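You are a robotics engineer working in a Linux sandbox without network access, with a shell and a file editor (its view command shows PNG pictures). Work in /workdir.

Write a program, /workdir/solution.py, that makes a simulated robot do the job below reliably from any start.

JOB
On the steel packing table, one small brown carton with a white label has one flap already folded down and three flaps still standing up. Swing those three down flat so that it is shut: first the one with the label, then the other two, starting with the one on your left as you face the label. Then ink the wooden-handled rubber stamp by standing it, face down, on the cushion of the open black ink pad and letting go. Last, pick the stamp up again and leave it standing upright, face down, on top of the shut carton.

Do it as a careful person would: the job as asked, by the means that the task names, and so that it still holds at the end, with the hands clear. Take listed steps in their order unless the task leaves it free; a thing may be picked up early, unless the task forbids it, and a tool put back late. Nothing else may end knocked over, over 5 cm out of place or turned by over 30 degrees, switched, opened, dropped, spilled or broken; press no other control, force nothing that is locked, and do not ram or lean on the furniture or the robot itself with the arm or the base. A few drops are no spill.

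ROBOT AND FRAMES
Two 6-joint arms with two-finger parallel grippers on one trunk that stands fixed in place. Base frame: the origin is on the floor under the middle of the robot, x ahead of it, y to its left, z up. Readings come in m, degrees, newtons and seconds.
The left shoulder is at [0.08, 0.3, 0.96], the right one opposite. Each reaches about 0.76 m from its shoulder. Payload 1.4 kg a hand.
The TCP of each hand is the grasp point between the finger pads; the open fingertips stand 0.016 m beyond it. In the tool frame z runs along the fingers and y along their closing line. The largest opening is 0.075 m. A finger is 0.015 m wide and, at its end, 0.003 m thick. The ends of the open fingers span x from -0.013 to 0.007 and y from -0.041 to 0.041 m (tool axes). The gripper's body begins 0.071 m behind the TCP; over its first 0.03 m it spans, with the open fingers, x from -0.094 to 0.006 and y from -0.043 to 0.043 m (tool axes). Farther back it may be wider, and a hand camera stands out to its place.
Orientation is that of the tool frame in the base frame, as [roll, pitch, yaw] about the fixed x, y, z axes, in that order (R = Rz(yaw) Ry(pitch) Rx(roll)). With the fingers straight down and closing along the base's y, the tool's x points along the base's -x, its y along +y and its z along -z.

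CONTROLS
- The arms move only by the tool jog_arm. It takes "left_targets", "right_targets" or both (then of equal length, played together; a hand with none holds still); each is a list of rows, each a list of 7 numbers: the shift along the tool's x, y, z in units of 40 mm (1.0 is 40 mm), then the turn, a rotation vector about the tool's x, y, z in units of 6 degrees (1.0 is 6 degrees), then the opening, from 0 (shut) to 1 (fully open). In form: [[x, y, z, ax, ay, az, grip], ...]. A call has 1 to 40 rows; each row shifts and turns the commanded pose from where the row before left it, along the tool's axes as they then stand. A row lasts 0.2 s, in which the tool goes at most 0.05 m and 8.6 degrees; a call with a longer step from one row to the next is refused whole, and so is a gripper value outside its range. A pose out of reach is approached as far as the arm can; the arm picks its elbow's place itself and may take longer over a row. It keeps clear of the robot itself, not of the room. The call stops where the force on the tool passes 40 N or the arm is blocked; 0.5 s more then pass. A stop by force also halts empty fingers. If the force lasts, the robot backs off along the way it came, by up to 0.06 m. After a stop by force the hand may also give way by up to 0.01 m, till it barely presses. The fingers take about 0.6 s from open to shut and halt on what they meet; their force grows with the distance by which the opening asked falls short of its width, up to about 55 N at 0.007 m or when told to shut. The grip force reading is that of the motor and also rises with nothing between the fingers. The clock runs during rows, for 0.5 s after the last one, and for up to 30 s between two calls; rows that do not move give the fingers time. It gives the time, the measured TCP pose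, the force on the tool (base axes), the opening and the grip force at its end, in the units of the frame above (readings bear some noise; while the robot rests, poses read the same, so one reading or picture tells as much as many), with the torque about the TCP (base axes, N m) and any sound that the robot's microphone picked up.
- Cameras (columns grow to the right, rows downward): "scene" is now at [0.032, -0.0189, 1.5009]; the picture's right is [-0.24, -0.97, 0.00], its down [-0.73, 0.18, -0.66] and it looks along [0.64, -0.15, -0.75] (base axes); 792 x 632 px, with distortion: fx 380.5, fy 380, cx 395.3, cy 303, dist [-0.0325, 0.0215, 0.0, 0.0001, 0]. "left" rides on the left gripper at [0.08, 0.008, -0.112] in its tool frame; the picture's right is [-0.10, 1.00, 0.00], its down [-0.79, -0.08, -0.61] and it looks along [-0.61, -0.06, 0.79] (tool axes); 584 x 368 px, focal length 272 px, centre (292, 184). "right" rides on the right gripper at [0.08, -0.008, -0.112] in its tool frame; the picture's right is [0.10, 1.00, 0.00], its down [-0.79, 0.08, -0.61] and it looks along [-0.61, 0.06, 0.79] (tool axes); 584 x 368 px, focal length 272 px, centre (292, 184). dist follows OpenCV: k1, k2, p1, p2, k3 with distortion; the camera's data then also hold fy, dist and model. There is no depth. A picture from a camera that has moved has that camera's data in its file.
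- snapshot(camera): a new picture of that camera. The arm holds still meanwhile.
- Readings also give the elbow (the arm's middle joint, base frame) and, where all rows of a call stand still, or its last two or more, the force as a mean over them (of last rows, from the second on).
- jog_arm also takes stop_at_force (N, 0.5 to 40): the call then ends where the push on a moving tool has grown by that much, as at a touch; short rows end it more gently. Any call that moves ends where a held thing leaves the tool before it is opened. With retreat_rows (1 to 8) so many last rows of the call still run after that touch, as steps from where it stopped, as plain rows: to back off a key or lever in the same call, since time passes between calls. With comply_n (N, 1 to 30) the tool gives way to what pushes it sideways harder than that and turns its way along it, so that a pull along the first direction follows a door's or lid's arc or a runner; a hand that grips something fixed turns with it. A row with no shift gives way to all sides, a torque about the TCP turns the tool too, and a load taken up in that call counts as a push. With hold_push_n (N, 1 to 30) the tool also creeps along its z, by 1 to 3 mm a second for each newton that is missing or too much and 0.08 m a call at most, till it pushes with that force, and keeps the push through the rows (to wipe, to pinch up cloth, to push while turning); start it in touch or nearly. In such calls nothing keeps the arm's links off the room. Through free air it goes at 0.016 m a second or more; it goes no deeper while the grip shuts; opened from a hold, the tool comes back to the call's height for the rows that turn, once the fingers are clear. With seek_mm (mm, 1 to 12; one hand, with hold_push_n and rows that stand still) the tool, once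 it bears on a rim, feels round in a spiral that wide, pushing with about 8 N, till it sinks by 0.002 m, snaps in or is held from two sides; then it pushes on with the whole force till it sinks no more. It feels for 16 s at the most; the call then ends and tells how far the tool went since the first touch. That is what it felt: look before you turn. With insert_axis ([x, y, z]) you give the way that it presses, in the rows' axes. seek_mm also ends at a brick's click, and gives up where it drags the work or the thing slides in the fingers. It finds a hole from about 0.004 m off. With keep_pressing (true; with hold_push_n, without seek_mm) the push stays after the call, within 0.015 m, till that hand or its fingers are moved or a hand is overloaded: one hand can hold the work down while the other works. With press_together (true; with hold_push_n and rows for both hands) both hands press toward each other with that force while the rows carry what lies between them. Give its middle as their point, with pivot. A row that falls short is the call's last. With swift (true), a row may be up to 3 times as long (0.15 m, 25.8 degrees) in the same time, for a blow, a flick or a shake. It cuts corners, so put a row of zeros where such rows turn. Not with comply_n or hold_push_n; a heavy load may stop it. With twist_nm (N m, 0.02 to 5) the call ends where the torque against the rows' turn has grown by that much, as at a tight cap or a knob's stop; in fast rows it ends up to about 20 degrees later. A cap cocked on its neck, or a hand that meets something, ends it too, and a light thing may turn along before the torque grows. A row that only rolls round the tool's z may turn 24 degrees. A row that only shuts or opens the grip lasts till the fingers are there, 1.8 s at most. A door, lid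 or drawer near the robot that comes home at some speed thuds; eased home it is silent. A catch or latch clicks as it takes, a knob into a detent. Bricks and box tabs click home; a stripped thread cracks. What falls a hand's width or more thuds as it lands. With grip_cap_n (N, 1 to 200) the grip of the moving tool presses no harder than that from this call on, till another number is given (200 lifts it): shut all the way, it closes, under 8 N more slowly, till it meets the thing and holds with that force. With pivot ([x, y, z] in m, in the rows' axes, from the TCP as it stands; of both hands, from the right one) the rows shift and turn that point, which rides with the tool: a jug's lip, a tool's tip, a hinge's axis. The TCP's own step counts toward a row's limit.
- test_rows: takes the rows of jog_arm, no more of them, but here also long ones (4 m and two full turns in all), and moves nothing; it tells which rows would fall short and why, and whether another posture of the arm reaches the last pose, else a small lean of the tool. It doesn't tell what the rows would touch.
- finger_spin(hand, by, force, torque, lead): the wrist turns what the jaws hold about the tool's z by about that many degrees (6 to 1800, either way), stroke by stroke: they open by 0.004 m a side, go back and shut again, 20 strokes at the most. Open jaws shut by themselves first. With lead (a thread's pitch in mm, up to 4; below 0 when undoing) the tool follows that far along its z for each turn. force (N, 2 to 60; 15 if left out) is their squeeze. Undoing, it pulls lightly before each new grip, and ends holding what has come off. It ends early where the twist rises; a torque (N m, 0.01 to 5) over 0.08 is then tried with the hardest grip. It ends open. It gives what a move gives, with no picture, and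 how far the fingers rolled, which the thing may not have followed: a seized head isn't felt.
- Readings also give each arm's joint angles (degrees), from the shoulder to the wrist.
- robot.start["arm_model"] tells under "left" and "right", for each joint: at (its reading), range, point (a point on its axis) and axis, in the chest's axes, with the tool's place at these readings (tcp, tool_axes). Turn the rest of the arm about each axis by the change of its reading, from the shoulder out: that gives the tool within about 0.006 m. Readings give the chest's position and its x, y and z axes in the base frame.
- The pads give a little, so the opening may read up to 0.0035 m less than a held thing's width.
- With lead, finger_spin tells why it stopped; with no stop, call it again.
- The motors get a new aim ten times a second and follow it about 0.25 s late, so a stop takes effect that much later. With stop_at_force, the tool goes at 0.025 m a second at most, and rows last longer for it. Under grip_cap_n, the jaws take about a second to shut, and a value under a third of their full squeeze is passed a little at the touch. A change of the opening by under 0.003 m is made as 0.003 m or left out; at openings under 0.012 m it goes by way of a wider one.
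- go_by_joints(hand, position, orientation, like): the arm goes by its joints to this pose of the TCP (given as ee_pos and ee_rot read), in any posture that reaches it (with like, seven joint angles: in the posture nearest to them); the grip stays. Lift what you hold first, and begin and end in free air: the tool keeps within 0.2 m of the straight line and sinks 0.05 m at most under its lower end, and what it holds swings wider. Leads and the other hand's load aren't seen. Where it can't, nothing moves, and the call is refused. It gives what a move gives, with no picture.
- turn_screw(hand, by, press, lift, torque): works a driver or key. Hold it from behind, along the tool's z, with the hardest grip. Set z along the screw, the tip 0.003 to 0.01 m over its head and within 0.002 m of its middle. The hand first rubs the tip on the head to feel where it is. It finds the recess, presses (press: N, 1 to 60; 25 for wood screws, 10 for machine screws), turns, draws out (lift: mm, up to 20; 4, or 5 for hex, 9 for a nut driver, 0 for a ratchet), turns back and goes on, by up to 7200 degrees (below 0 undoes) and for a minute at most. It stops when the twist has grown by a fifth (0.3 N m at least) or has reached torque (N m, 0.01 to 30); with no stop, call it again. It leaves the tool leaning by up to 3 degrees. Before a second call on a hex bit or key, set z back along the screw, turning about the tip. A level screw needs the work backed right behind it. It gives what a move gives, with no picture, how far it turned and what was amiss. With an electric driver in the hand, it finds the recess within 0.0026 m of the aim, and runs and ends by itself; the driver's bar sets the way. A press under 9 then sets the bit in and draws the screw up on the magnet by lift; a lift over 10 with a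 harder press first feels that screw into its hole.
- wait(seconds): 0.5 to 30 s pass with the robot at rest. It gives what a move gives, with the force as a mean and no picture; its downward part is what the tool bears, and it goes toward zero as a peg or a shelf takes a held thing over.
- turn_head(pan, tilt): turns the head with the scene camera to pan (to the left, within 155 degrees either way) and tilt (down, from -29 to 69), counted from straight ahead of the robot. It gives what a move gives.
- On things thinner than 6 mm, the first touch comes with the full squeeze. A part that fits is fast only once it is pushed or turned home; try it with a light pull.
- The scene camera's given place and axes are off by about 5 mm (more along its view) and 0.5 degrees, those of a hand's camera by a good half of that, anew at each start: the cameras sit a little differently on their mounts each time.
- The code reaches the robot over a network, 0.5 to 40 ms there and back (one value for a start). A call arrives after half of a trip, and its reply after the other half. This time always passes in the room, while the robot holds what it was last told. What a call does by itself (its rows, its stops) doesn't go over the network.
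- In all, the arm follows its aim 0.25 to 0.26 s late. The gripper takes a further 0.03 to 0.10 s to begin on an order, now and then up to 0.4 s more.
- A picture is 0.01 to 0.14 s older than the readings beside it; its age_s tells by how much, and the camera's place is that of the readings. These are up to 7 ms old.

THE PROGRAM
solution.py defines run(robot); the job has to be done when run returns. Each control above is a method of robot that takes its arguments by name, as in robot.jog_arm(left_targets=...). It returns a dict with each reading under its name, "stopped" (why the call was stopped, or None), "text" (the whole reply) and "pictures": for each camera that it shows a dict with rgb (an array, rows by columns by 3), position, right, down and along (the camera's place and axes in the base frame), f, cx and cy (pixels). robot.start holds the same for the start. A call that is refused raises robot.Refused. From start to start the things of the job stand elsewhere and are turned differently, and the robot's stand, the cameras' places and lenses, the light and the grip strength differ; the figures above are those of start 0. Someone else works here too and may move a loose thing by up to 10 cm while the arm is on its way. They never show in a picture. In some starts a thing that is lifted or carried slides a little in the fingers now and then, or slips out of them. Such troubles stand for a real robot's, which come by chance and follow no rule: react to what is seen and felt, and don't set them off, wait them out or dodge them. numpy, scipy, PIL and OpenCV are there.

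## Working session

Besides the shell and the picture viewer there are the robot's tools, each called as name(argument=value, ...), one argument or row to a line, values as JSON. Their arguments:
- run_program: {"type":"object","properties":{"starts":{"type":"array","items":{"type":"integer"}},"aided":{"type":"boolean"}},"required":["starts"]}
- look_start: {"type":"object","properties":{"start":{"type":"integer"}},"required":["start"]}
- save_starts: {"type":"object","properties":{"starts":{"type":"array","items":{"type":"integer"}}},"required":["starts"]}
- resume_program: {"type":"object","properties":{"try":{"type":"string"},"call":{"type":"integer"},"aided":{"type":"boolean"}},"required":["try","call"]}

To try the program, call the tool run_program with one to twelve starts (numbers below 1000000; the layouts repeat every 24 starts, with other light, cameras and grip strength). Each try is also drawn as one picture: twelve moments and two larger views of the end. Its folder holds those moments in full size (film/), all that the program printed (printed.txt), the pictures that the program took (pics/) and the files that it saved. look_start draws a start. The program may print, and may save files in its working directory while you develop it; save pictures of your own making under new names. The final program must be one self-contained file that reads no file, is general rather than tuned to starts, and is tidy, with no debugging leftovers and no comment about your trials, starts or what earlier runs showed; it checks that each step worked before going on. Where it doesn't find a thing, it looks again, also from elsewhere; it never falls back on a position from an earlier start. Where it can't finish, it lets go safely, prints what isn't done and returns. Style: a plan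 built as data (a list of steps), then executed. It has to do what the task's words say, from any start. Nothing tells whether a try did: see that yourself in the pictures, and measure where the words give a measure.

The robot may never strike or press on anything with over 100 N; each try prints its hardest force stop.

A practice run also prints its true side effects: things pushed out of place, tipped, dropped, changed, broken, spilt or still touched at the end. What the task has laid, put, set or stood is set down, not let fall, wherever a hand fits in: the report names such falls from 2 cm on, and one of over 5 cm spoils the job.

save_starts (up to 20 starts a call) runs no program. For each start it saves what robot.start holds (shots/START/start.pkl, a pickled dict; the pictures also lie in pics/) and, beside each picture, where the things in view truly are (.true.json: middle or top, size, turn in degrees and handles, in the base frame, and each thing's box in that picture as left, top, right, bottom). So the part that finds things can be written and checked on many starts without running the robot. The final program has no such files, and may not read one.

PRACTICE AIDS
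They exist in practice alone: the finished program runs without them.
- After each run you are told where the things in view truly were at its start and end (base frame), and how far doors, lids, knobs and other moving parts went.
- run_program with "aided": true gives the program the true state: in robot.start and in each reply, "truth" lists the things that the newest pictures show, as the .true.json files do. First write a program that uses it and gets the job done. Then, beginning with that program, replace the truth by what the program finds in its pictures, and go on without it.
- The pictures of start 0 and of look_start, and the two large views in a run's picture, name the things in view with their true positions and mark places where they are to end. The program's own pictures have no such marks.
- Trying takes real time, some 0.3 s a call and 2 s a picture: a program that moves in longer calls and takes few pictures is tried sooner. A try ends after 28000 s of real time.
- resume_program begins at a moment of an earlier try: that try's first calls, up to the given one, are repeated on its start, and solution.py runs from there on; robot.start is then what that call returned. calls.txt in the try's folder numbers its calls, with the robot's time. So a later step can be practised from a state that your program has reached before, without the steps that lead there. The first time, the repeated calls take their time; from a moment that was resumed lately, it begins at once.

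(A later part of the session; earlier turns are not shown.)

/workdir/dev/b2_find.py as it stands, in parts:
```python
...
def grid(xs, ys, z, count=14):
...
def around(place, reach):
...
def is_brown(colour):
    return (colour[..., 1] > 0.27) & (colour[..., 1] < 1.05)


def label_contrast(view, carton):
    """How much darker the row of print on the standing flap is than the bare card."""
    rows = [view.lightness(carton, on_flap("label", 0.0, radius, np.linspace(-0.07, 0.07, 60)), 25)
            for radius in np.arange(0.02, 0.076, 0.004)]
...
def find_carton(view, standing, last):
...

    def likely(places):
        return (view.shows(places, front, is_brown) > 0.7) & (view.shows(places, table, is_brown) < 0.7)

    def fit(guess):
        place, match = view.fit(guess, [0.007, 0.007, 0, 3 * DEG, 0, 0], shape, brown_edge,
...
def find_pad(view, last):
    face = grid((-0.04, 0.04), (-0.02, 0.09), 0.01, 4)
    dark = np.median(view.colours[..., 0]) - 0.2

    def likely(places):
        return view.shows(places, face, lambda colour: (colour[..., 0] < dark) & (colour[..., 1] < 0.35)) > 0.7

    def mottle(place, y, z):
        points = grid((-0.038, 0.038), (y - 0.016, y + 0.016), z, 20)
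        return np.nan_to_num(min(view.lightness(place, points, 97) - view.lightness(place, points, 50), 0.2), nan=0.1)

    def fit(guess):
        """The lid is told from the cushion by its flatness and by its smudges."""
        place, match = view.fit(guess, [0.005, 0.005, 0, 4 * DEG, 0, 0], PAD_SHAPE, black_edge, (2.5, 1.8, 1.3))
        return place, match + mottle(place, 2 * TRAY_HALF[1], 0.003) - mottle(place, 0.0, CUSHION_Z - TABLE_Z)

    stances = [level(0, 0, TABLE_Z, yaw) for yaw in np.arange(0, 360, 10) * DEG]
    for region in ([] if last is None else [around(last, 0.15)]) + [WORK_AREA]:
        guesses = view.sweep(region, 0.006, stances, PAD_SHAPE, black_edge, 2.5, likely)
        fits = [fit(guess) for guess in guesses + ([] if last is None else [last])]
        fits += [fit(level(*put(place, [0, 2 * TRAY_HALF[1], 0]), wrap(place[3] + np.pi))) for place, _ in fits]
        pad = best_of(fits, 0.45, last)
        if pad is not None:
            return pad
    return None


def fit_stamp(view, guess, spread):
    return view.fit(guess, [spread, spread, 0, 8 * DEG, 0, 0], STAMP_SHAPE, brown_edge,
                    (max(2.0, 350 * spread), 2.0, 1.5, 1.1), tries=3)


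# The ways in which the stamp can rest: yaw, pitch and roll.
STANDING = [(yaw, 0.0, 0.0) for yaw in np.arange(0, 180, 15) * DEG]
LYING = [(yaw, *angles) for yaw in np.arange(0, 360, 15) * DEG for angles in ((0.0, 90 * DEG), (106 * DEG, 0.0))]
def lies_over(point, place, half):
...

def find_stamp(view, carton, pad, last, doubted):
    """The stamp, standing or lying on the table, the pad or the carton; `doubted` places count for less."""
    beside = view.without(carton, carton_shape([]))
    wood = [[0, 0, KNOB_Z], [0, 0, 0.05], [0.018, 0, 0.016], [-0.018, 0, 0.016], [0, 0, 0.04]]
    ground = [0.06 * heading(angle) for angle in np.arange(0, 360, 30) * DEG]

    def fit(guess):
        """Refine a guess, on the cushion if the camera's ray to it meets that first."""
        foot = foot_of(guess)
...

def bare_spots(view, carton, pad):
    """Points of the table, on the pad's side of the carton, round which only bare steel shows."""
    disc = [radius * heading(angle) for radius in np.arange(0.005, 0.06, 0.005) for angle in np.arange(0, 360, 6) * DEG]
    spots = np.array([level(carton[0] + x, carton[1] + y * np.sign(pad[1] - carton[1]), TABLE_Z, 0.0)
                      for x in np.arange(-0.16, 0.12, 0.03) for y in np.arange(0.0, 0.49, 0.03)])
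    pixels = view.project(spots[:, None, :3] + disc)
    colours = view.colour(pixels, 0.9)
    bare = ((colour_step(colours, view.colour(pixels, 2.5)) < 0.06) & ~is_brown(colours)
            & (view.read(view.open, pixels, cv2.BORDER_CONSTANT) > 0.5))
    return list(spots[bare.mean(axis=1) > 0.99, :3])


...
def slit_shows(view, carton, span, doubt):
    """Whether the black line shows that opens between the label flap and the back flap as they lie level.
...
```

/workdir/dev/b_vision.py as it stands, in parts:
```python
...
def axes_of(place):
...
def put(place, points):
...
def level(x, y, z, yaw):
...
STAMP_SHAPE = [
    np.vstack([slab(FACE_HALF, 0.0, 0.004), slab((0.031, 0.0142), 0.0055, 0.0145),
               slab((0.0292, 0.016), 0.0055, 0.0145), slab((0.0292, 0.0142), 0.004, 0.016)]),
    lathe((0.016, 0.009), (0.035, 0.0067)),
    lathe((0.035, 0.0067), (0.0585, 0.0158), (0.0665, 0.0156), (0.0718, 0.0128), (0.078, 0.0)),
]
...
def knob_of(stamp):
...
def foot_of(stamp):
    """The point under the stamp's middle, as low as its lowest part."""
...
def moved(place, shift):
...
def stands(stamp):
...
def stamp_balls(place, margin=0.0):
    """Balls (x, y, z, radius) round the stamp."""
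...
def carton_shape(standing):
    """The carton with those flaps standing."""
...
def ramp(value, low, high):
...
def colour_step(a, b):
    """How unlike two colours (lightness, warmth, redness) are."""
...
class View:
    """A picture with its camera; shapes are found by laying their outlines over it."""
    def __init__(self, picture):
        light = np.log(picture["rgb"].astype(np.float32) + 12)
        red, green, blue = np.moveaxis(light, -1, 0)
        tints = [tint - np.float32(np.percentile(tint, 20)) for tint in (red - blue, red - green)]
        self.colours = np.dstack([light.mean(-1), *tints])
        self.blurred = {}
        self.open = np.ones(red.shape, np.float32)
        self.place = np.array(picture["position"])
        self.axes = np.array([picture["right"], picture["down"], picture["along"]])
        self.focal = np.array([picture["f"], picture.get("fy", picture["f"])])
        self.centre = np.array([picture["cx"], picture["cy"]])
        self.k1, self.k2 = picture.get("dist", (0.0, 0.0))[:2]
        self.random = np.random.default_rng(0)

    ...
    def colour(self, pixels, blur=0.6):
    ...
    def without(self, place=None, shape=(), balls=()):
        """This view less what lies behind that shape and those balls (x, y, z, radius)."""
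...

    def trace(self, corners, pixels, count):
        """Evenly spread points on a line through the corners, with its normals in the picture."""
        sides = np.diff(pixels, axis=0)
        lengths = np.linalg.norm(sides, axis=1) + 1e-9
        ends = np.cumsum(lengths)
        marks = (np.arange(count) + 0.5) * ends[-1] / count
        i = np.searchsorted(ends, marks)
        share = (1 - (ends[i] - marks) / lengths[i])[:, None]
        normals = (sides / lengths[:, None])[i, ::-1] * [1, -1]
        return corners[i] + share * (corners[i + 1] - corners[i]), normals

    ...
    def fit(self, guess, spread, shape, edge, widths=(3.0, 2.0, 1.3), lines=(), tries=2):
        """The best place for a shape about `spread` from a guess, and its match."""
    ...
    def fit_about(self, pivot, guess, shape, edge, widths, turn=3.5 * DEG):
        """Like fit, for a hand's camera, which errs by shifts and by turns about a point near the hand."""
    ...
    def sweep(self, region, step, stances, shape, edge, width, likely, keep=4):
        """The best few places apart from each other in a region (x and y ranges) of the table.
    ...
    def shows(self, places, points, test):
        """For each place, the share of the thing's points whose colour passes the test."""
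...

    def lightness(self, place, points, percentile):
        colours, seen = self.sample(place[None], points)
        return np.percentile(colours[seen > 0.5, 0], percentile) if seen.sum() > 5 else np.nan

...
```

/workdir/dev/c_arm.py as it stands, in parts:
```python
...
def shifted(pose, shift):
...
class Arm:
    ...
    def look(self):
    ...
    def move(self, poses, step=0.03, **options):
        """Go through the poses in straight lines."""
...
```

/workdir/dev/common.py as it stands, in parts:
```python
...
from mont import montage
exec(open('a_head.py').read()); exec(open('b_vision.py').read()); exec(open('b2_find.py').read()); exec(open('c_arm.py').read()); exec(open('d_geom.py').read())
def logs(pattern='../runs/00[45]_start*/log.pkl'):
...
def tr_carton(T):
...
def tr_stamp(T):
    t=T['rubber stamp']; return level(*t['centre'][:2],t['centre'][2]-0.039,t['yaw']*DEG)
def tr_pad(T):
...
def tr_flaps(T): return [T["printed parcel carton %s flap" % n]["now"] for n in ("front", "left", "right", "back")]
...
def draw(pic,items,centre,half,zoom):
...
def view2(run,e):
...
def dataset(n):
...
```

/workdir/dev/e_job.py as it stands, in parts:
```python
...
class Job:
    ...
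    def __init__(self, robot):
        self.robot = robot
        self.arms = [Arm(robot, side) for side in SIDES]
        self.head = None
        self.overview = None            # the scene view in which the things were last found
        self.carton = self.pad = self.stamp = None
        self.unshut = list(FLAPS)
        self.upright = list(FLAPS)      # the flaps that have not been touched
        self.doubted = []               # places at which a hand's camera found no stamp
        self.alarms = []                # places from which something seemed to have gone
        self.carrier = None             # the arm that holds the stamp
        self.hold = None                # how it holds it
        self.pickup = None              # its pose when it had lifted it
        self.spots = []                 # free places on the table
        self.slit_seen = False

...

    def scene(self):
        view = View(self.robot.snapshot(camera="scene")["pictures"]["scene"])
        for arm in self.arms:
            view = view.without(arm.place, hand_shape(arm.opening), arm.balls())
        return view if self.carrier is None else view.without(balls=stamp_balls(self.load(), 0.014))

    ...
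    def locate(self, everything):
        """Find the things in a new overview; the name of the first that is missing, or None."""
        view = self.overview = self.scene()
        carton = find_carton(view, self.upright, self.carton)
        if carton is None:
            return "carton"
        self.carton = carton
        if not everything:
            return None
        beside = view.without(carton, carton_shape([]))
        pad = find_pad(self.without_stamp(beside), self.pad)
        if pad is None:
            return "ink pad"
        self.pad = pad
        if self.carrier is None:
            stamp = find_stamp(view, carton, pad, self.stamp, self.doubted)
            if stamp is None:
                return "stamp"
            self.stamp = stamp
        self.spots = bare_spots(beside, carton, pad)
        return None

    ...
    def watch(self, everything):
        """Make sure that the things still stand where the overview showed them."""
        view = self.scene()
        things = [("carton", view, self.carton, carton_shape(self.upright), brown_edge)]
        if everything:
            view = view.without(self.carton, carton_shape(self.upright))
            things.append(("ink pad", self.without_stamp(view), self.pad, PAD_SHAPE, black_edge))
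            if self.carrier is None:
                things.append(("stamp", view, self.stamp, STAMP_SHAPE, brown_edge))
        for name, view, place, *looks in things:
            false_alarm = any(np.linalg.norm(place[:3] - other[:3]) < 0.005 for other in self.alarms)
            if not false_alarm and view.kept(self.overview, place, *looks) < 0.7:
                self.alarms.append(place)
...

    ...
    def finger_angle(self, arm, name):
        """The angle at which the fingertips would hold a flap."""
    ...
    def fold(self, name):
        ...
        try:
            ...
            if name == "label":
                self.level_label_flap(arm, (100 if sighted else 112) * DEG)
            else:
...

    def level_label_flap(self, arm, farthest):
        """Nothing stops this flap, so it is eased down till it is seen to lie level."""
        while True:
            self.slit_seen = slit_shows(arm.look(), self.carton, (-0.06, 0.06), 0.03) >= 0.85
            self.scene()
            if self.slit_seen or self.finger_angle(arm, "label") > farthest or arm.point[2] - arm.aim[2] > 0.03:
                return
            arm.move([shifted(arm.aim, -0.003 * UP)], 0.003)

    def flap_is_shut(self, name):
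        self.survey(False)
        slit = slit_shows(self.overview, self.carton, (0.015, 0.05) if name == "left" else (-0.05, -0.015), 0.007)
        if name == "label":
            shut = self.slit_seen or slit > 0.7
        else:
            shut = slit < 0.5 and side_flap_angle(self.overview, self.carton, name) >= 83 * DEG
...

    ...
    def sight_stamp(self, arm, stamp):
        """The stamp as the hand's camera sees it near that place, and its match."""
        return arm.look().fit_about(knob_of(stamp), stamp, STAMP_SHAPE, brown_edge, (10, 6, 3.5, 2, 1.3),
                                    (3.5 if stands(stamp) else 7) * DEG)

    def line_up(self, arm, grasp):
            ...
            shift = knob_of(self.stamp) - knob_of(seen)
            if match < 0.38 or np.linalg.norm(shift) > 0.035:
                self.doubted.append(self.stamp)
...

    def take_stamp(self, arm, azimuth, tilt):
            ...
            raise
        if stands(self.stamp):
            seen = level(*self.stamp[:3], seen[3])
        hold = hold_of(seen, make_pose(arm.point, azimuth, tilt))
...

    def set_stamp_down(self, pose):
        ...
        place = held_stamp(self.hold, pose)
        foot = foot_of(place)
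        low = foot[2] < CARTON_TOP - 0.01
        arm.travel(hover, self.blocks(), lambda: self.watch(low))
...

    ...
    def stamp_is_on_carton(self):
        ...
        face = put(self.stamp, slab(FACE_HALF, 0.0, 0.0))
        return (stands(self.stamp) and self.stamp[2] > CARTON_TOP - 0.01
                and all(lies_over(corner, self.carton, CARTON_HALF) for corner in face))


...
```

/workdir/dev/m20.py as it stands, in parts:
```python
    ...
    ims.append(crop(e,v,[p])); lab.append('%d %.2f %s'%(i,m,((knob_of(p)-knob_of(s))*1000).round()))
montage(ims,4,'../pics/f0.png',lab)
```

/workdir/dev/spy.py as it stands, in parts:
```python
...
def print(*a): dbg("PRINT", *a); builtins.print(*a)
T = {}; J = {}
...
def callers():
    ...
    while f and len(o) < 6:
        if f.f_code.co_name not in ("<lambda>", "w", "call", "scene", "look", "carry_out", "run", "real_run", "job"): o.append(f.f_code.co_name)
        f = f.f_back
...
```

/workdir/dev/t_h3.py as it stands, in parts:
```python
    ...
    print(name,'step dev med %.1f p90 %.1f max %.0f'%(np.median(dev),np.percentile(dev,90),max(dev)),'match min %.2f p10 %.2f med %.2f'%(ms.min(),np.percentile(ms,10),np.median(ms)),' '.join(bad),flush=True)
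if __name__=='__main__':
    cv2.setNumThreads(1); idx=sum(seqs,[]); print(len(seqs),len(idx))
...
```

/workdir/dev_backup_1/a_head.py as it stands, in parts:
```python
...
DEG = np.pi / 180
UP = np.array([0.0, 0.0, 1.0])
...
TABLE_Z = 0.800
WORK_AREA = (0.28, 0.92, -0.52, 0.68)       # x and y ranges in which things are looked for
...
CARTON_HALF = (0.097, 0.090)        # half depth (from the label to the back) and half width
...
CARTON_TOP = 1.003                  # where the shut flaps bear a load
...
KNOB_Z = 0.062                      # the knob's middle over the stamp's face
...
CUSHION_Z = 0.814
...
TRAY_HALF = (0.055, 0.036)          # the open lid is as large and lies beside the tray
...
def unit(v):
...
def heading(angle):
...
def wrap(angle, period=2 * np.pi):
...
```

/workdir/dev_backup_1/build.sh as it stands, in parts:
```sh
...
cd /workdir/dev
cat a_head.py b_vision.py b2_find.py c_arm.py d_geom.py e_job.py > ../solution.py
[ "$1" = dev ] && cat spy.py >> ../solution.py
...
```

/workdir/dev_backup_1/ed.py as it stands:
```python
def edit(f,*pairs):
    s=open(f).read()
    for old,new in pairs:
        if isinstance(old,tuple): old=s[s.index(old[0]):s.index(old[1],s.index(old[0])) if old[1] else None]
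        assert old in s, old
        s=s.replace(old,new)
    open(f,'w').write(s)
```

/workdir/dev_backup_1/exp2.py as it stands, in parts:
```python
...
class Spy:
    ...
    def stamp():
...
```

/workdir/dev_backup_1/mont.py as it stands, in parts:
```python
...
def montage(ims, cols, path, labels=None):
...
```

View /workdir/pics/f0.png

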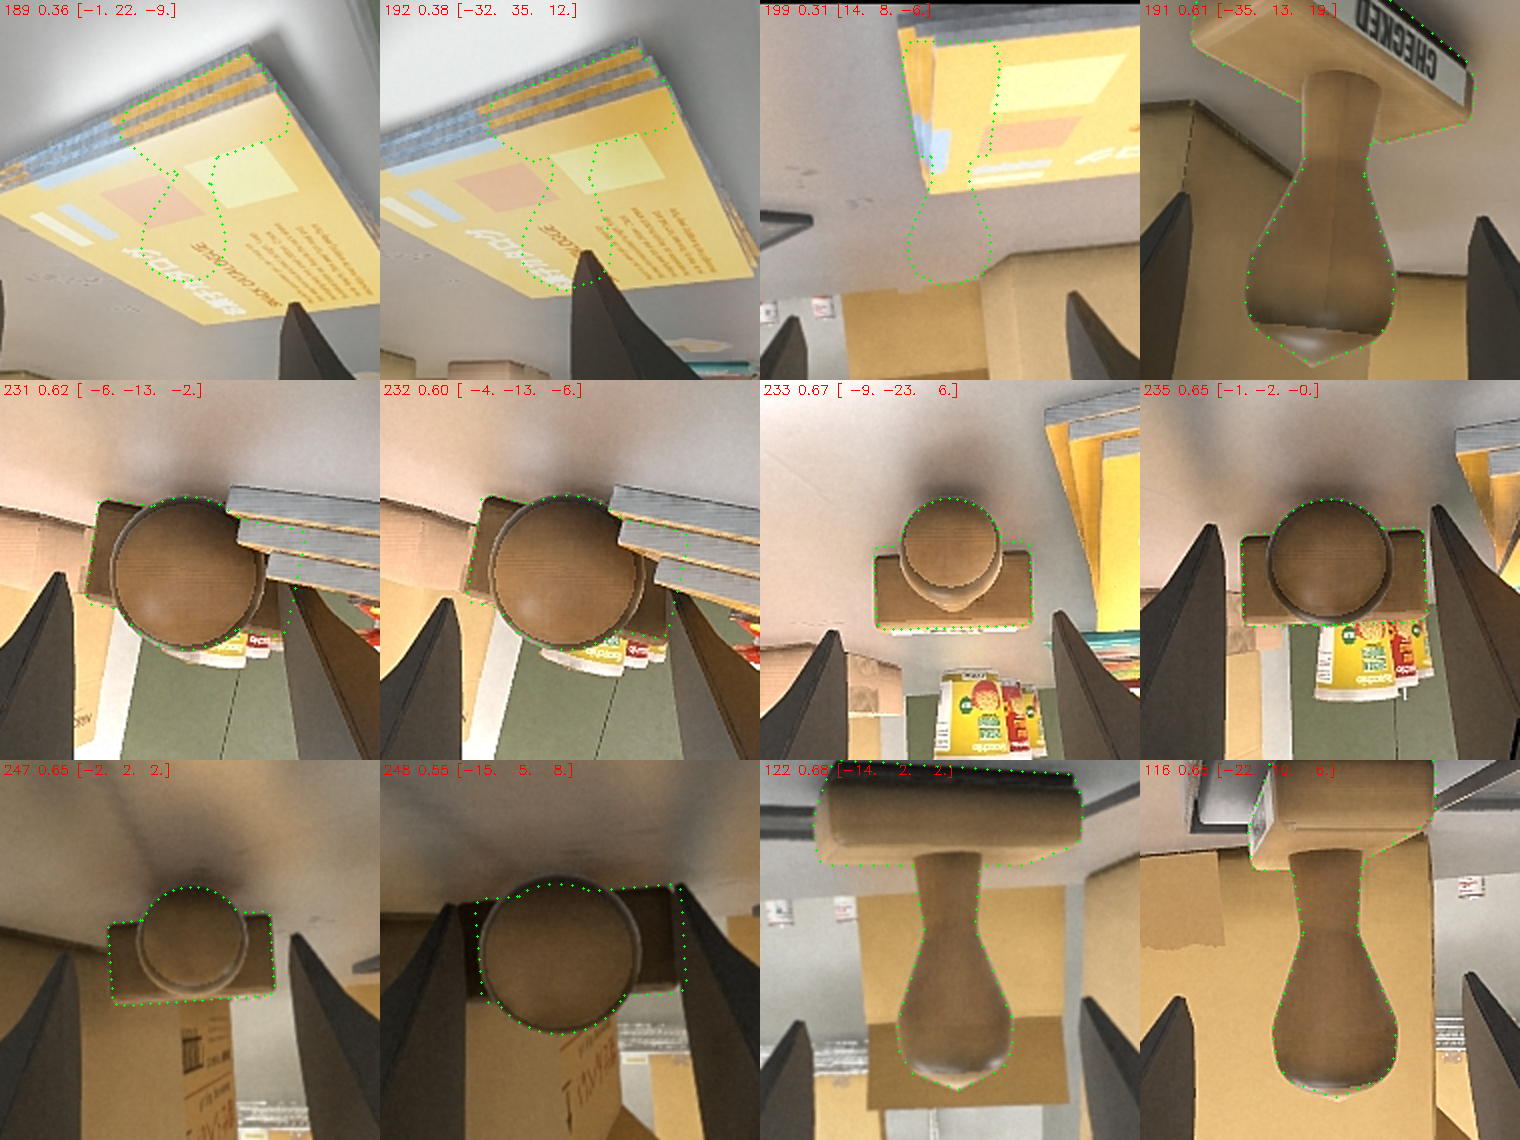

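```bash
cd /workdir/dev && python - <<'EOF'
from ed import edit
edit('e_job.py',("""        return arm.look().fit_about(knob_of(stamp), stamp, STAMP_SHAPE, brown_edge, (10, 6, 3.5, 2, 1.3),""","""        return arm.look().fit_about(knob_of(stamp), stamp, STAMP_SHAPE, any_edge, (10, 6, 3.5, 2, 1.3),"""),
("if match < 0.38 or np.linalg.norm(shift) > 0.035:","if match < 0.48 or np.linalg.norm(shift) > 0.04:"))
EOF
cat > t_s2.py <<'EOF'
from common import *
from multiprocessing import Pool
S=[e for e in dataset('S') if 'rubber stamp' in e['truth'] and e['truth']['rubber stamp'].get('tilt',0)<3 and not e['state'].get('carrier')]
seen=set(); S2=[]
for e in S:
    k=(e['run'],tuple(np.round(e['truth']['rubber stamp']['centre'],2)))
    if k not in seen: seen.add(k); S2.append(e)
S=S2
def mk(c,floor,rel,top=9):
    def edge(inside, outside, ahead, behind):
        step = np.maximum(colour_step(inside, outside) - 0.7 * colour_step(ahead, behind), 0.0)
        brown = ramp(inside[..., 1], 0.15, 0.4)*ramp(inside[...,1],top+.15,top)
        if rel: brown=brown*ramp(inside[..., 1] - outside[..., 1], -0.3, 0.0)
        return step / (step + c) * (floor + (1-floor) * brown)
    return edge
V={'old':mk(.12,.25,1),'any':mk(.12,1,0),'half':mk(.12,.6,0,.7),'third':mk(.12,.4,0,.7)}
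def one(job):
    i,name=job; e=S[i]; v,A=view2(e['run'],e); T=e['truth']; c=e['state']['carton']; s=tr_stamp(T)
    pad=e['state']['pad']
    err=(c-tr_carton(T))[:3] if pad is None else (pad-tr_pad(T))[:3]
    g=moved(s,err*[1,1,0]); g[2]=0.8 if s[2]<.807 else CUSHION_Z if s[2]<.9 else CARTON_TOP
    if s[2]>.9: g[:2]=s[:2]+(c-tr_carton(T))[:2]*.8
    else: v=v.without(c,carton_shape([]))
    p,m=v.fit(g,[.005,.005,0,8*DEG,0,0],STAMP_SHAPE,V[name],(2.0,2.0,1.5,1.1),tries=3)
    return (p-g)[:2]*1000,wrap(p[3]-g[3],np.pi)/DEG,m,g[2]
if __name__=='__main__':
    cv2.setNumThreads(1); print(len(S))
    with Pool(2) as P:
        for name in V:
            R=P.map(one,[(i,name) for i in range(len(S))])
            for z in (0.8,CUSHION_Z,CARTON_TOP):
                r=[x for x in R if x[3]==z]; d=np.array([x[0] for x in r]); y=np.array([x[1] for x in r]); m=np.array([x[2] for x in r])
                print(name,z,len(r),'xy mean',d.mean(0).round(1),'sd',d.std(0).round(1),'yaw mean %.1f sd %.1f max %.0f'%(y.mean(),y.std(),abs(y).max()),'match min %.2f med %.2f'%(m.min(),np.median(m)))
EOF
time OMP_NUM_THREADS=1 python t_s2.py
```

```text
74
old 0.8 30 xy mean [-4.8 -0.5] sd [2.4 2. ] yaw mean -0.3 sd 3.4 max 7 match min 0.43 med 0.59
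old 0.814 25 xy mean [-0.3 -0.3] sd [1.3 1.2] yaw mean -0.1 sd 2.5 max 5 match min 0.55 med 0.58
old 1.003 19 xy mean [-4.4  0.3] sd [3.2 0.8] yaw mean -0.3 sd 0.7 max 1 match min 0.53 med 0.63
any 0.8 30 xy mean [-4.5 -0.1] sd [2.5 2.1] yaw mean -0.0 sd 1.4 max 3 match min 0.64 med 0.71
any 0.814 25 xy mean [-0.5 -0.3] sd [1.1 1. ] yaw mean -0.1 sd 1.2 max 3 match min 0.59 med 0.69
any 1.003 19 xy mean [-4.2  0.3] sd [3.1 0.9] yaw mean -0.2 sd 0.6 max 2 match min 0.56 med 0.64
half 0.8 30 xy mean [-4.7 -0.4] sd [2.4 2. ] yaw mean -0.2 sd 2.4 max 4 match min 0.54 med 0.65
half 0.814 25 xy mean [-0.5 -0.3] sd [1.1 1.1] yaw mean -0.4 sd 1.6 max 4 match min 0.57 med 0.63
half 1.003 19 xy mean [-4.4  0.3] sd [3.1 0.9] yaw mean -0.4 sd 0.8 max 2 match min 0.55 med 0.64
third 0.8 30 xy mean [-4.7 -0.4] sd [2.4 2. ] yaw mean -0.3 sd 2.8 max 5 match min 0.48 med 0.61
third 0.814 25 xy mean [-0.4 -0.3] sd [1.2 1.2] yaw mean -0.2 sd 1.7 max 4 match min 0.57 med 0.60
third 1.003 19 xy mean [-4.4  0.2] sd [3.2 0.9] yaw mean -0.2 sd 0.9 max 2 match min 0.55 med 0.63
real	1m37.007s
user	2m56.407s
sys	0m2.793s
```

```bash
cd /workdir/dev && python - <<'EOF'
from ed import edit
edit('b_vision.py',("""    def trace(self, corners""","""    def since(self, earlier):
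        \"\"\"This view less what an earlier one showed just the same.\"\"\"
        now, before = (cv2.GaussianBlur(view.colours, (0, 0), 1.5) for view in (self, earlier))
        changed = np.float32((colour_step(now, before) > 0.1) | (earlier.open < 0.5))
        view = copy.copy(self)
        view.open = self.open * cv2.dilate(changed, np.ones((9, 9)))
        return view

    def trace(self, corners"""))
edit('b2_find.py',("""    return (colour[..., 1] > 0.27) & (colour[..., 1] < 1.05)
""","""    return (colour[..., 1] > 0.27) & (colour[..., 1] < 1.05)


def is_wood(colour):
    return (colour[..., 1] > 0.27) & (colour[..., 1] < 0.75)
"""),
("""def fit_stamp(view, guess, spread):
    return view.fit(guess, [spread, spread, 0, 8 * DEG, 0, 0], STAMP_SHAPE, brown_edge,
                    (max(2.0, 350 * spread), 2.0, 1.5, 1.1), tries=3)
""","""def fit_stamp(view, guess):
    return view.fit(guess, [0.005, 0.005, 0, 8 * DEG, 0, 0], STAMP_SHAPE, any_edge, (2.0, 2.0, 1.5, 1.1), tries=3)
"""),
(("def find_stamp(","def bare_spots"),'''def find_stamp(view, carton, pad, last, earlier, doubted):
    """The stamp, standing or lying on the table, the pad or the carton.

    It is not where an `earlier` view without it looks the same, and less likely at `doubted` places."""
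    view = view if earlier is None else view.since(earlier)
    beside = view.without(carton, carton_shape([]))
    wood = [[0, 0, KNOB_Z], [0, 0, 0.05], [0.018, 0, 0.016], [-0.018, 0, 0.016], [0, 0, 0.04]]
    ground = [0.06 * heading(angle) for angle in np.arange(0, 360, 30) * DEG]

    def fit(guess):
        """Refine a guess, on the cushion if the camera's ray to it meets that first."""
        foot = foot_of(guess)
        if foot[2] > CARTON_TOP - 0.01:
            place, match = fit_stamp(view, guess)
            return place, match * lies_over(foot_of(place), carton, CARTON_HALF)
        ray = (foot - view.place) / (foot[2] - view.place[2])
        height = CUSHION_Z if lies_over(foot + ray * (CUSHION_Z - foot[2]), pad, TRAY_HALF) else TABLE_Z
        place, match = fit_stamp(beside, moved(guess, ray * (height - foot[2])))
        return place, match - 0.15 * (beside.shows(level(*foot_of(place), 0.0)[None], ground, is_brown)[0]
                                      + 1 - beside.shows(place[None], wood, is_wood)[0])

    def search(region, height, attitudes):
        stances = [np.r_[0.0, 0.0, 0.0, attitude] for attitude in attitudes]
        stances = [moved(stance, height * UP - foot_of(stance)) for stance in stances]
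        seen, least = beside if height == TABLE_Z else view, 0.55 if earlier is None else 0.15
        guesses = seen.sweep(region, 0.004, stances, STAMP_SHAPE, any_edge, 2.0,
                             lambda places: seen.shows(places, wood, is_wood) > least, 6)
        return [fit(guess) for guess in guesses]

    def trusted(fit):
        return fit[1] - 0.08 * sum(np.linalg.norm(fit[0][:3] - other[:3]) < 0.015 for other in doubted)

    table = [(WORK_AREA, TABLE_Z, STANDING), (WORK_AREA, TABLE_Z, LYING)]
    top = [(around(carton, 0.12), CARTON_TOP, STANDING + LYING)]
    fits = [] if last is None else [fit(last)]
    for where in [None] + (top + table if last is not None and last[2] > CARTON_TOP - 0.01 else table + top):
        fits = [fit for fit in fits + (search(*where) if where else []) if fit[1] >= 0.4]
        if fits and max(map(trusted, fits)) >= 0.58:
            break
    return max(fits, key=trusted)[0] if fits else None


'''))
EOF
cat > t_s3.py <<'EOF'
from common import *
from multiprocessing import Pool
ALL=[e for e in dataset('S') if 'rubber stamp' in e['truth'] and not e['state'].get('carrier')]
seen=set(); S=[]; first={}
for e in ALL:
    k=(e['run'],tuple(np.round(e['truth']['rubber stamp']['centre'],2)))
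    first.setdefault(e['run'],e)
    if k not in seen: seen.add(k); S.append(e)
real=fit_stamp; F=[]
def fit_stamp(*a):
    r=real(*a); F.append(r); return r
import common; common.fit_stamp=fit_stamp
def one(i):
    e=S[i]; v,A=view2(e['run'],e); T=e['truth']; c=e['state']['carton']; t=T['rubber stamp']; F.clear(); t0=time.time()
    pad=e['state']['pad']
    if pad is None: pad=moved(tr_pad(T),(c-tr_carton(T))[:3])
    f=first[e['run']]; earlier=None
    if f is not e:
        earlier=view2(f['run'],f)[0].without(balls=stamp_balls(moved(tr_stamp(f['truth']),(c-tr_carton(T))[:3]),0.014))
    r=find_stamp(v,c,pad,None,earlier,[])
    err=None if r is None else ((put(r,0.039*UP)-t['centre']-(c-tr_carton(T))[:3])*1000).round()
    good=[m for p,m in F if np.linalg.norm(put(p,.039*UP)-t['centre'])<.035]; bad=[m for p,m in F if np.linalg.norm(put(p,.039*UP)-t['centre'])>=.035]
    flag=r is None or np.linalg.norm(err)>15 or t['tilt']>3 or max(bad,default=0)>max(good,default=0)-.12
    return flag,'%d %s %d tilt %s z %.2f err %s %s good %.2f bad %.2f %.0fs'%(i,e['run'],e['call'],t['tilt'],t['centre'][2],err,r is not None and (r[3:]/DEG).round(),max(good,default=0),max(bad,default=0),time.time()-t0)+' yaw %s'%t['yaw']
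if __name__=='__main__':
    cv2.setNumThreads(1); idx=[int(a) for a in sys.argv[1:]] or range(len(S)); print(len(S))
    with Pool(2) as P:
        for flag,line in P.imap(one,idx):
            if flag or len(idx)<20: print(line,flush=True)
EOF
time OMP_NUM_THREADS=1 python t_s3.py
```

```text
82
53 011_start5027 121 tilt 6 z 0.85 err [-4. -0. -1.] [136.   0.   0.] good 0.68 bad 0.42 7s yaw -46.0
54 011_start5027 122 tilt 6 z 0.85 err [-4.  1. -1.] [137.   0.   0.] good 0.66 bad 0.43 21s yaw -48.0
55 011_start5027 163 tilt 6 z 0.85 err [ 11.   3. -15.] [156.   0.   0.] good 0.63 bad 0.45 7s yaw -31.0
60 015_start0 140 tilt 89 z 0.82 err [-5.  3.  0.] [268.   0.  90.] good 0.67 bad 0.40 19s yaw 89.0
64 015_start12 152 tilt 124 z 0.83 err None False good 0.52 bad 0.42 26s yaw -170.0
68 015_start16 186 tilt 0 z 1.04 err [-8.  1. -0.] [81.  0.  0.] good 0.64 bad 0.58 18s yaw 80.0
71 015_start2 140 tilt 89 z 0.82 err [-4. -4.  0.] [63.  0. 90.] good 0.68 bad 0.46 21s yaw -116.0
74 015_start21 140 tilt 89 z 0.82 err [-7.  5.  0.] [340.   0.  90.] good 0.65 bad 0.44 20s yaw 161.0
79 015_start8 138 tilt 89 z 0.82 err [-9. -0.  0.] [252.   0.  90.] good 0.70 bad 0.39 20s yaw -109.0
real	8m18.049s
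user	15m49.559s
sys	0m7.030s
```

```bash
cd /workdir/dev && cat > m21.py <<'EOF'
from t_s3 import *
ims=[];lab=[]
for i in map(int,sys.argv[1:]):
    print(one(i)); e=S[i]; t=e['truth']['rubber stamp']['centre']
    G=sorted(F,key=lambda f:-f[1])
    bad=[f for f in G if np.linalg.norm(put(f[0],.039*UP)-t)>=.035][0]; good=[f for f in G if np.linalg.norm(put(f[0],.039*UP)-t)<.035][0]
    for p,m in (good,bad): ims.append(draw(e['pic'],[(p,STAMP_SHAPE)],put(p,.04*UP),45,4)); lab.append('%.2f %s'%(m,np.r_[p[:3].round(2),(p[3:]/DEG).round()]))
montage(ims,4,'../pics/f0.png',lab)
EOF
python m21.py 68 64
```

```text
(np.True_, '68 015_start16 186 tilt 0 z 1.04 err [-8.  1. -0.] [81.  0.  0.] good 0.64 bad 0.58 21s yaw 80.0')
(True, '64 015_start12 152 tilt 124 z 0.83 err None False good 0.52 bad 0.42 26s yaw -170.0')
```

View /workdir/pics/f0.png

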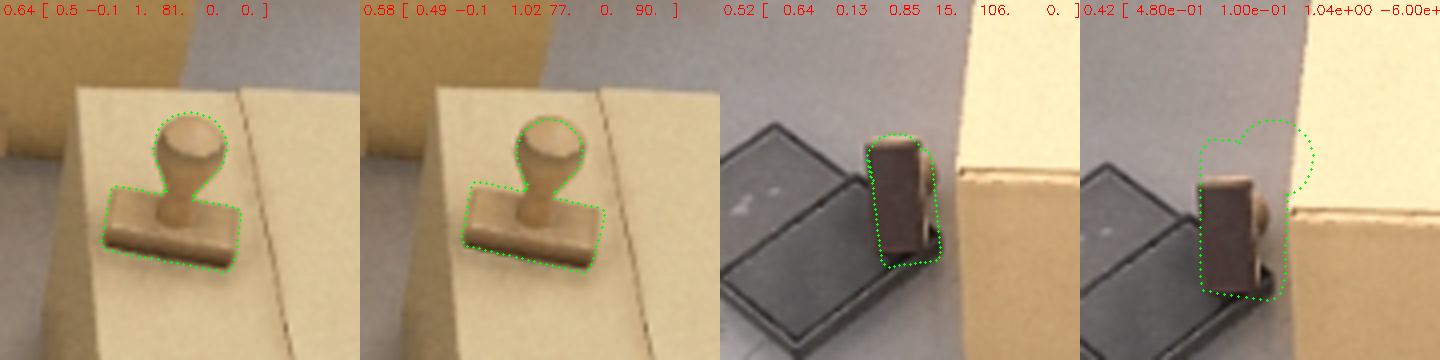

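```bash
cd /workdir/dev && python - <<'EOF'
from ed import edit
edit('b_vision.py',("""        self.blurred = {}
""","""        self.dark = np.median(self.colours[..., 0]) - 0.2
        self.blurred = {}
"""),
("""    def lightness(self, place""","""    def is_black(self, colour):
        return (colour[..., 0] < self.dark) & (colour[..., 1] < 0.35)

    def lightness(self, place"""))
edit('b2_find.py',("""    dark = np.median(view.colours[..., 0]) - 0.2

    def likely(places):
        return view.shows(places, face, lambda colour: (colour[..., 0] < dark) & (colour[..., 1] < 0.35)) > 0.7
""","""
    def likely(places):
        return view.shows(places, face, view.is_black) > 0.7
"""),
(("def fit_stamp(","# The ways in which"),''),
(("def find_stamp(","def bare_spots"),'''def on_carton_level(stamp):
    return stamp[2] > CARTON_TOP - 0.01


STAMP_WOOD = [[0, 0, KNOB_Z], [0, 0, 0.05], [0, 0, 0.04], [0.018, 0, 0.016], [-0.018, 0, 0.016]]


def fit_stamp(view, guess):
    """The stamp's place near a guess, and how well its outline and its colours show there."""
    place, match = view.fit(guess, [0.005, 0.005, 0, 8 * DEG, 0, 0], STAMP_SHAPE, any_edge,
                            (2.0, 2.0, 1.5, 1.1), tries=3)
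    if unit(place[:3] - view.place) @ axes_of(place)[:, 2] > 0.25:      # the rubber is turned to the camera
        face = grid((-0.022, 0.022), (-0.007, 0.007), 0.0, 4)
        return place, match + 0.2 * (view.shows(place[None], face, view.is_black)[0] - 0.8)
    return place, match + 0.15 * (view.shows(place[None], STAMP_WOOD, is_wood)[0] - 1)


def find_stamp(view, carton, pad, last, earlier, doubted):
    """The stamp, standing or lying on the table, the pad or the carton.

    It is not where an `earlier` view without it looks the same, and less likely at `doubted` places."""
    view = view if earlier is None else view.since(earlier)
    beside = view.without(carton, carton_shape([]))
    ground = [0.06 * heading(angle) for angle in np.arange(0, 360, 30) * DEG]

    def fit(guess):
        """Refine a guess, on the cushion if the camera's ray to it meets that first."""
        if on_carton_level(guess):
            place, match = fit_stamp(view, guess)
            return place, match * lies_over(foot_of(place), carton, CARTON_HALF)
        foot = foot_of(guess)
        ray = (foot - view.place) / (foot[2] - view.place[2])
        height = CUSHION_Z if lies_over(foot + ray * (CUSHION_Z - foot[2]), pad, TRAY_HALF) else TABLE_Z
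        place, match = fit_stamp(beside, moved(guess, ray * (height - foot[2])))
        return place, match - 0.15 * beside.shows(level(*foot_of(place), 0.0)[None], ground, is_brown)[0]

    def search(region, height, keep):
        seen, least = beside if height == TABLE_Z else view, 0.55 if earlier is None else 0.15
        for attitudes in (STANDING, LYING):
            stances = [np.r_[0.0, 0.0, 0.0, attitude] for attitude in attitudes]
            stances = [moved(stance, height * UP - foot_of(stance)) for stance in stances]
            yield from seen.sweep(region, 0.004, stances, STAMP_SHAPE, any_edge, 2.0,
                                  lambda places: seen.shows(places, STAMP_WOOD, is_wood) > least, keep)

    def trusted(fit):
        return fit[1] - 0.08 * sum(np.linalg.norm(fit[0][:3] - other[:3]) < 0.015 for other in doubted)

    searches, fits = [(WORK_AREA, TABLE_Z, 6), (around(carton, 0.12), CARTON_TOP, 3)], []
    if last is not None:
        searches.insert(0, (around(last, 0.055), CARTON_TOP if on_carton_level(last) else TABLE_Z, 2))
        fits.append(fit(last))
    for where in searches:
        fits = [found for found in fits + [fit(guess) for guess in search(*where)] if found[1] >= 0.42]
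        if fits and max(map(trusted, fits)) >= 0.55:
            break
    return max(fits, key=trusted)[0] if fits else None


'''))
edit('e_job.py',("find_stamp(view, carton, pad, self.stamp, self.doubted)","find_stamp(view, carton, pad, self.stamp, self.backdrop, self.doubted)"),
("""        self.carton = self.pad = self.stamp = None
""","""        self.backdrop = None            # an overview less the stamp
        self.carton = self.pad = self.stamp = None
"""),
("""        if stands(self.stamp):
            seen = level""","""        self.backdrop = self.overview.without(balls=stamp_balls(self.stamp, 0.014))
        if stands(self.stamp):
            seen = level"""),
('self.stamp, STAMP_SHAPE, brown_edge))','self.stamp, STAMP_SHAPE, any_edge))'),
("low = foot[2] < CARTON_TOP - 0.01","low = not on_carton_level(place)"),
("        foot = foot_of(place)\n",""),
("self.stamp[2] > CARTON_TOP - 0.01","on_carton_level(self.stamp)"))
EOF
sed -i "s/flag=r is None or np.linalg.norm(err)>15 or t\['tilt'\]>3 or max(bad,default=0)>max(good,default=0)-.12/alt=[m for p,m in F if np.linalg.norm(put(p,.039*UP)-t['centre'])<.06 and stands(p)!=(t['tilt']<30)]; bad+=alt; good=[m for p,m in F if np.linalg.norm(put(p,.039*UP)-t['centre'])<.035 and stands(p)==(t['tilt']<30)]; flag=r is None or np.linalg.norm(err)>15 or t['tilt']>10 or max(bad,default=0)>max(good,default=0)-.12 or max(good)<.57/" t_s3.py; (time OMP_NUM_THREADS=1 timeout 3000 python t_s3.py) > /tmp/s3.txt 2>&1 &
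sleep 570; cat /tmp/s3.txt
```

```text
82
24 009_start15 147 tilt 0 z 1.04 err [-2. -3. -0.] [69.  0.  0.] good 0.56 bad 0.32 15s yaw -112.0
35 009_start20 114 tilt 0 z 0.85 err [-4.  5.  0.] [45.  0.  0.] good 0.69 bad 0.58 24s yaw 43.0
```

```bash
cd /workdir/dev && sleep 240; cat /tmp/s3.txt; cat > t_l2.py <<'EOF'
from common import *
L=[e for e in dataset('L') if e['run'].startswith('015')]
ims=[];lab=[];last=None
for e in L:
    v,A=view2(e['run'],e); c=e['state']['carton']; ang=tr_flaps(e['truth'])[0]
    if e['cam']!='scene': h=slit_shows(v,c,(-0.06,0.06),0.03); continue
    raw=View(e['pic'])
    s=[slit_shows(v,c,sp,0.007) for sp in ((0.035,0.075),(-0.075,-0.035))]; r=[slit_shows(raw,c,sp,0.007) for sp in ((0.035,0.075),(-0.075,-0.035))]
    if ang>80: print(e['run'][4:],e['call'],ang,'hand %.2f'%h,'scene',np.round(s,2),'raw',np.round(r,2))
    if ang>88: ims.append(draw(e['pic'],[],put(c,[0,0,.2]),70,2)); lab.append('%s %s'%(e['run'][9:],ang))
montage(ims[:20],5,'../pics/f0.png',lab)
EOF
python t_l2.py
```

```text
82
24 009_start15 147 tilt 0 z 1.04 err [-2. -3. -0.] [69.  0.  0.] good 0.56 bad 0.32 15s yaw -112.0
35 009_start20 114 tilt 0 z 0.85 err [-4.  5.  0.] [45.  0.  0.] good 0.69 bad 0.58 24s yaw 43.0
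55 011_start5027 163 tilt 6 z 0.85 err [ 11.   3. -15.] [156.   0.   0.] good 0.63 bad 0.47 20s yaw -31.0
60 015_start0 140 tilt 89 z 0.82 err [-5.  3.  0.] [268.   0.  90.] good 0.67 bad 0.47 17s yaw 89.0
64 015_start12 152 tilt 124 z 0.83 err [-13.   0.   9.] [ 15. 106.   0.] good 0.56 bad 0.30 21s yaw -170.0
71 015_start2 140 tilt 89 z 0.82 err [-4. -4.  0.] [63.  0. 90.] good 0.72 bad 0.38 18s yaw -116.0
start0 26 81.8 hand 0.58 scene [0.1 0. ] raw [0.1 0. ]
start0 29 83.8 hand 0.60 scene [0.1 0. ] raw [0.1 0. ]
start0 32 87.2 hand 0.58 scene [0.1 0. ] raw [0.1 0. ]
start0 35 89.3 hand 0.61 scene [0.12 0.  ] raw [0.12 0.  ]
start0 38 91.5 hand 1.00 scene [0.14 0.  ] raw [0.14 0.  ]
start12 45 82.5 hand 0.42 scene [0. 0.] raw [0.12 0.06]
start12 48 83.6 hand 0.40 scene [0. 0.] raw [0.12 0.04]
start12 51 88.4 hand 0.27 scene [0. 0.] raw [0.12 0.06]
start12 54 93.2 hand 1.00 scene [0.1 0. ] raw [0.8  0.28]
start16 28 82.3 hand 0.58 scene [0.07 0.  ] raw [0.06 0.12]
start16 31 84.3 hand 0.54 scene [0.02 0.  ] raw [0.02 0.08]
start16 34 86.6 hand 0.54 scene [0.05 0.  ] raw [0.04 0.18]
start16 37 88.4 hand 0.54 scene [0.08 0.  ] raw [0.06 0.12]
start16 40 92.5 hand 1.00 scene [0.8 0. ] raw [0.82 0.12]
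start2 28 82.2 hand 0.64 scene [0. 0.] raw [0.12 0.08]
start2 31 83.7 hand 0.64 scene [0. 0.] raw [0.14 0.06]
start2 34 87.2 hand 0.67 scene [0. 0.] raw [0.14 0.  ]
start2 37 92.3 hand 1.00 scene [0.38 0.  ] raw [1.   0.12]
start21 30 80.7 hand 0.58 scene [0. 0.] raw [0.12 0.  ]
start21 33 83.2 hand 0.58 scene [0. 0.] raw [0.12 0.  ]
start21 36 87.7 hand 0.58 scene [0. 0.] raw [0.12 0.  ]
start21 39 90.3 hand 0.77 scene [0. 1.] raw [0.08 1.  ]
start21 42 96.2 hand 1.00 scene [0. 1.] raw [0.04 1.  ]
start8 31 82.1 hand 0.52 scene [0. 0.] raw [0.06 0.06]
start8 34 86.6 hand 0.57 scene [0. 0.] raw [0.   0.12]
start8 37 87.9 hand 0.63 scene [0. 0.] raw [0.   0.12]
start8 40 91.7 hand 1.00 scene [0.   0.11] raw [0.   0.74]
```

View /workdir/pics/f0.png

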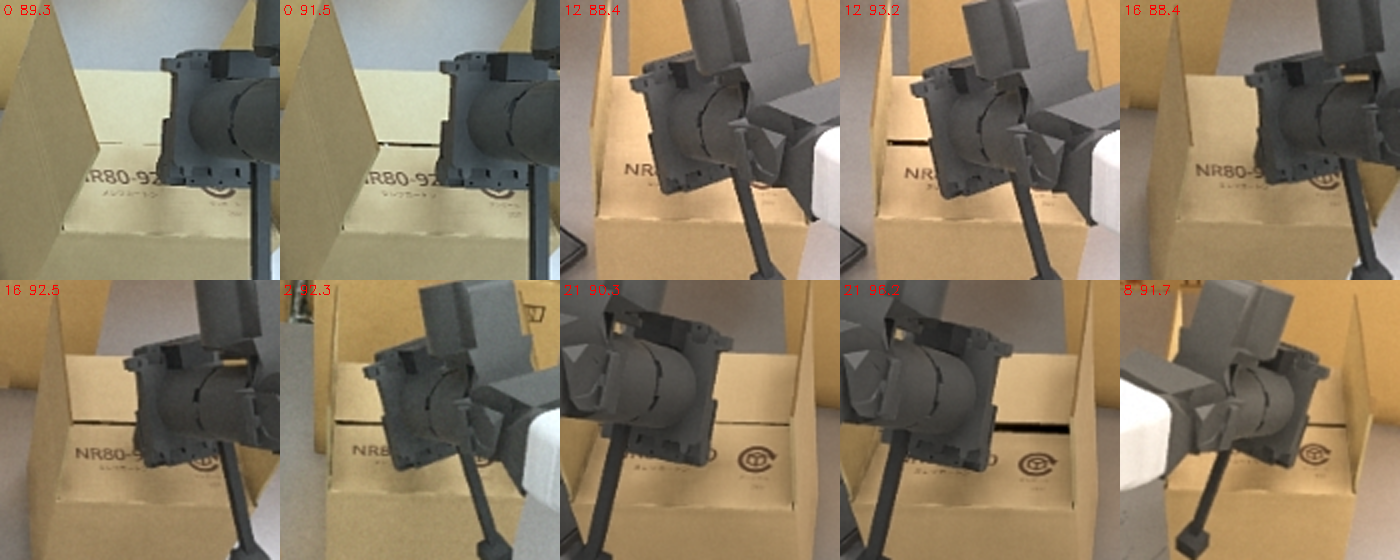

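```bash
cd /workdir/dev && cat /tmp/s3.txt | tail -6; python - <<'EOF'
from ed import edit
edit('e_job.py',(("    def level_label_flap","    def flap_is_shut"),'''    def level_label_flap(self, arm, farthest):
        """Nothing stops this flap, so it is eased down till it is seen to lie level.

        The head sees the slit open one step sooner than the hand does, if nothing hides it."""
        self.slit_seen = False
        while self.finger_angle(arm, "label") < farthest and arm.point[2] - arm.aim[2] < 0.03:
            if self.slit_seen or slit_shows(arm.look(), self.carton, (-0.06, 0.06), 0.03) >= 0.85:
                self.slit_seen = True
                return
            view = self.picture()
            self.slit_seen = any(slit_shows(view, self.carton, span, 0.007) >= 0.7
                                 for span in ((0.035, 0.075), (-0.075, -0.035)))
            arm.move([shifted(arm.aim, -0.003 * UP)], 0.003)

'''),
('''    def scene(self):
        view = View(self.robot.snapshot(camera="scene")["pictures"]["scene"])
''','''    def picture(self):
        return View(self.robot.snapshot(camera="scene")["pictures"]["scene"])

    def scene(self):
        """What the head sees past the arms."""
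        view = self.picture()
'''),
("(100 if sighted else 112)","(100 if sighted else 110)"))
edit('spy.py',('"scene", "look",','"scene", "picture", "look",'))
EOF
cat m15.py; grep -h "slit_shows.*finger" ../runs/015_*/out.txt | grep "1.00" | cut -c1-120
```

```text
35 009_start20 114 tilt 0 z 0.85 err [-4.  5.  0.] [45.  0.  0.] good 0.69 bad 0.58 24s yaw 43.0
55 011_start5027 163 tilt 6 z 0.85 err [ 11.   3. -15.] [156.   0.   0.] good 0.63 bad 0.47 20s yaw -31.0
60 015_start0 140 tilt 89 z 0.82 err [-5.  3.  0.] [268.   0.  90.] good 0.67 bad 0.47 17s yaw 89.0
64 015_start12 152 tilt 124 z 0.83 err [-13.   0.   9.] [ 15. 106.   0.] good 0.56 bad 0.30 21s yaw -170.0
71 015_start2 140 tilt 89 z 0.82 err [-4. -4.  0.] [63.  0. 90.] good 0.72 bad 0.38 18s yaw -116.0
74 015_start21 140 tilt 89 z 0.82 err [-7.  5.  0.] [340.   0.  90.] good 0.65 bad 0.45 25s yaw 161.0
from common import *
ims=[];lab=[]
for run,e in logs2(sys.argv[1]):
    if e['label']=='touch_pics' and e['cam']!='scene':
        v,A=view2(run,e); a=A[SIDES.index(e['cam'])]
        g=level(*(put(a.place,GRASP)-KNOB_Z*UP),a.aim[3]+e['state']['twist'])
        seen,m=v.fit_about(put(g,KNOB_Z*UP),g,STAMP_SHAPE,brown_edge,(10,6,3.5,2,1.3))
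        k=(put(seen,KNOB_Z*UP)-a.point)@a.axes
        print(run,e['call'],'tilt %.0f'%(a.aim[4]/DEG),'m %.2f'%m,'knob(tool)',(k*1000).round(),'turn',np.round(wrap(seen[3:]-g[3:])/DEG),'open',a.opening,flush=True)
        ims.append(overlay(e['pic'],v,[(seen,STAMP_SHAPE)])[:300,130:450]);lab.append('%s %d'%(run[9:],e['call']))
montage(ims[:16],4,'../pics/x.png',lab[:16])
  [37] slit_shows 1.00 (-0.06, 0.06) [91.5, 0.0, -1.0] finger [89]
  [53] slit_shows 1.00 (-0.06, 0.06) [93.2, -0.0, -1.0] finger [96]
  [39] slit_shows 1.00 (-0.06, 0.06) [92.5, -0.0, -1.0] finger [92]
  [36] slit_shows 1.00 (-0.06, 0.06) [92.3, -0.0, -1.0] finger [91]
  [41] slit_shows 1.00 (-0.06, 0.06) [96.2, -0.0, -1.0] finger [95]
  [39] slit_shows 1.00 (-0.06, 0.06) [91.7, 0.0, -1.0] finger [92]
```

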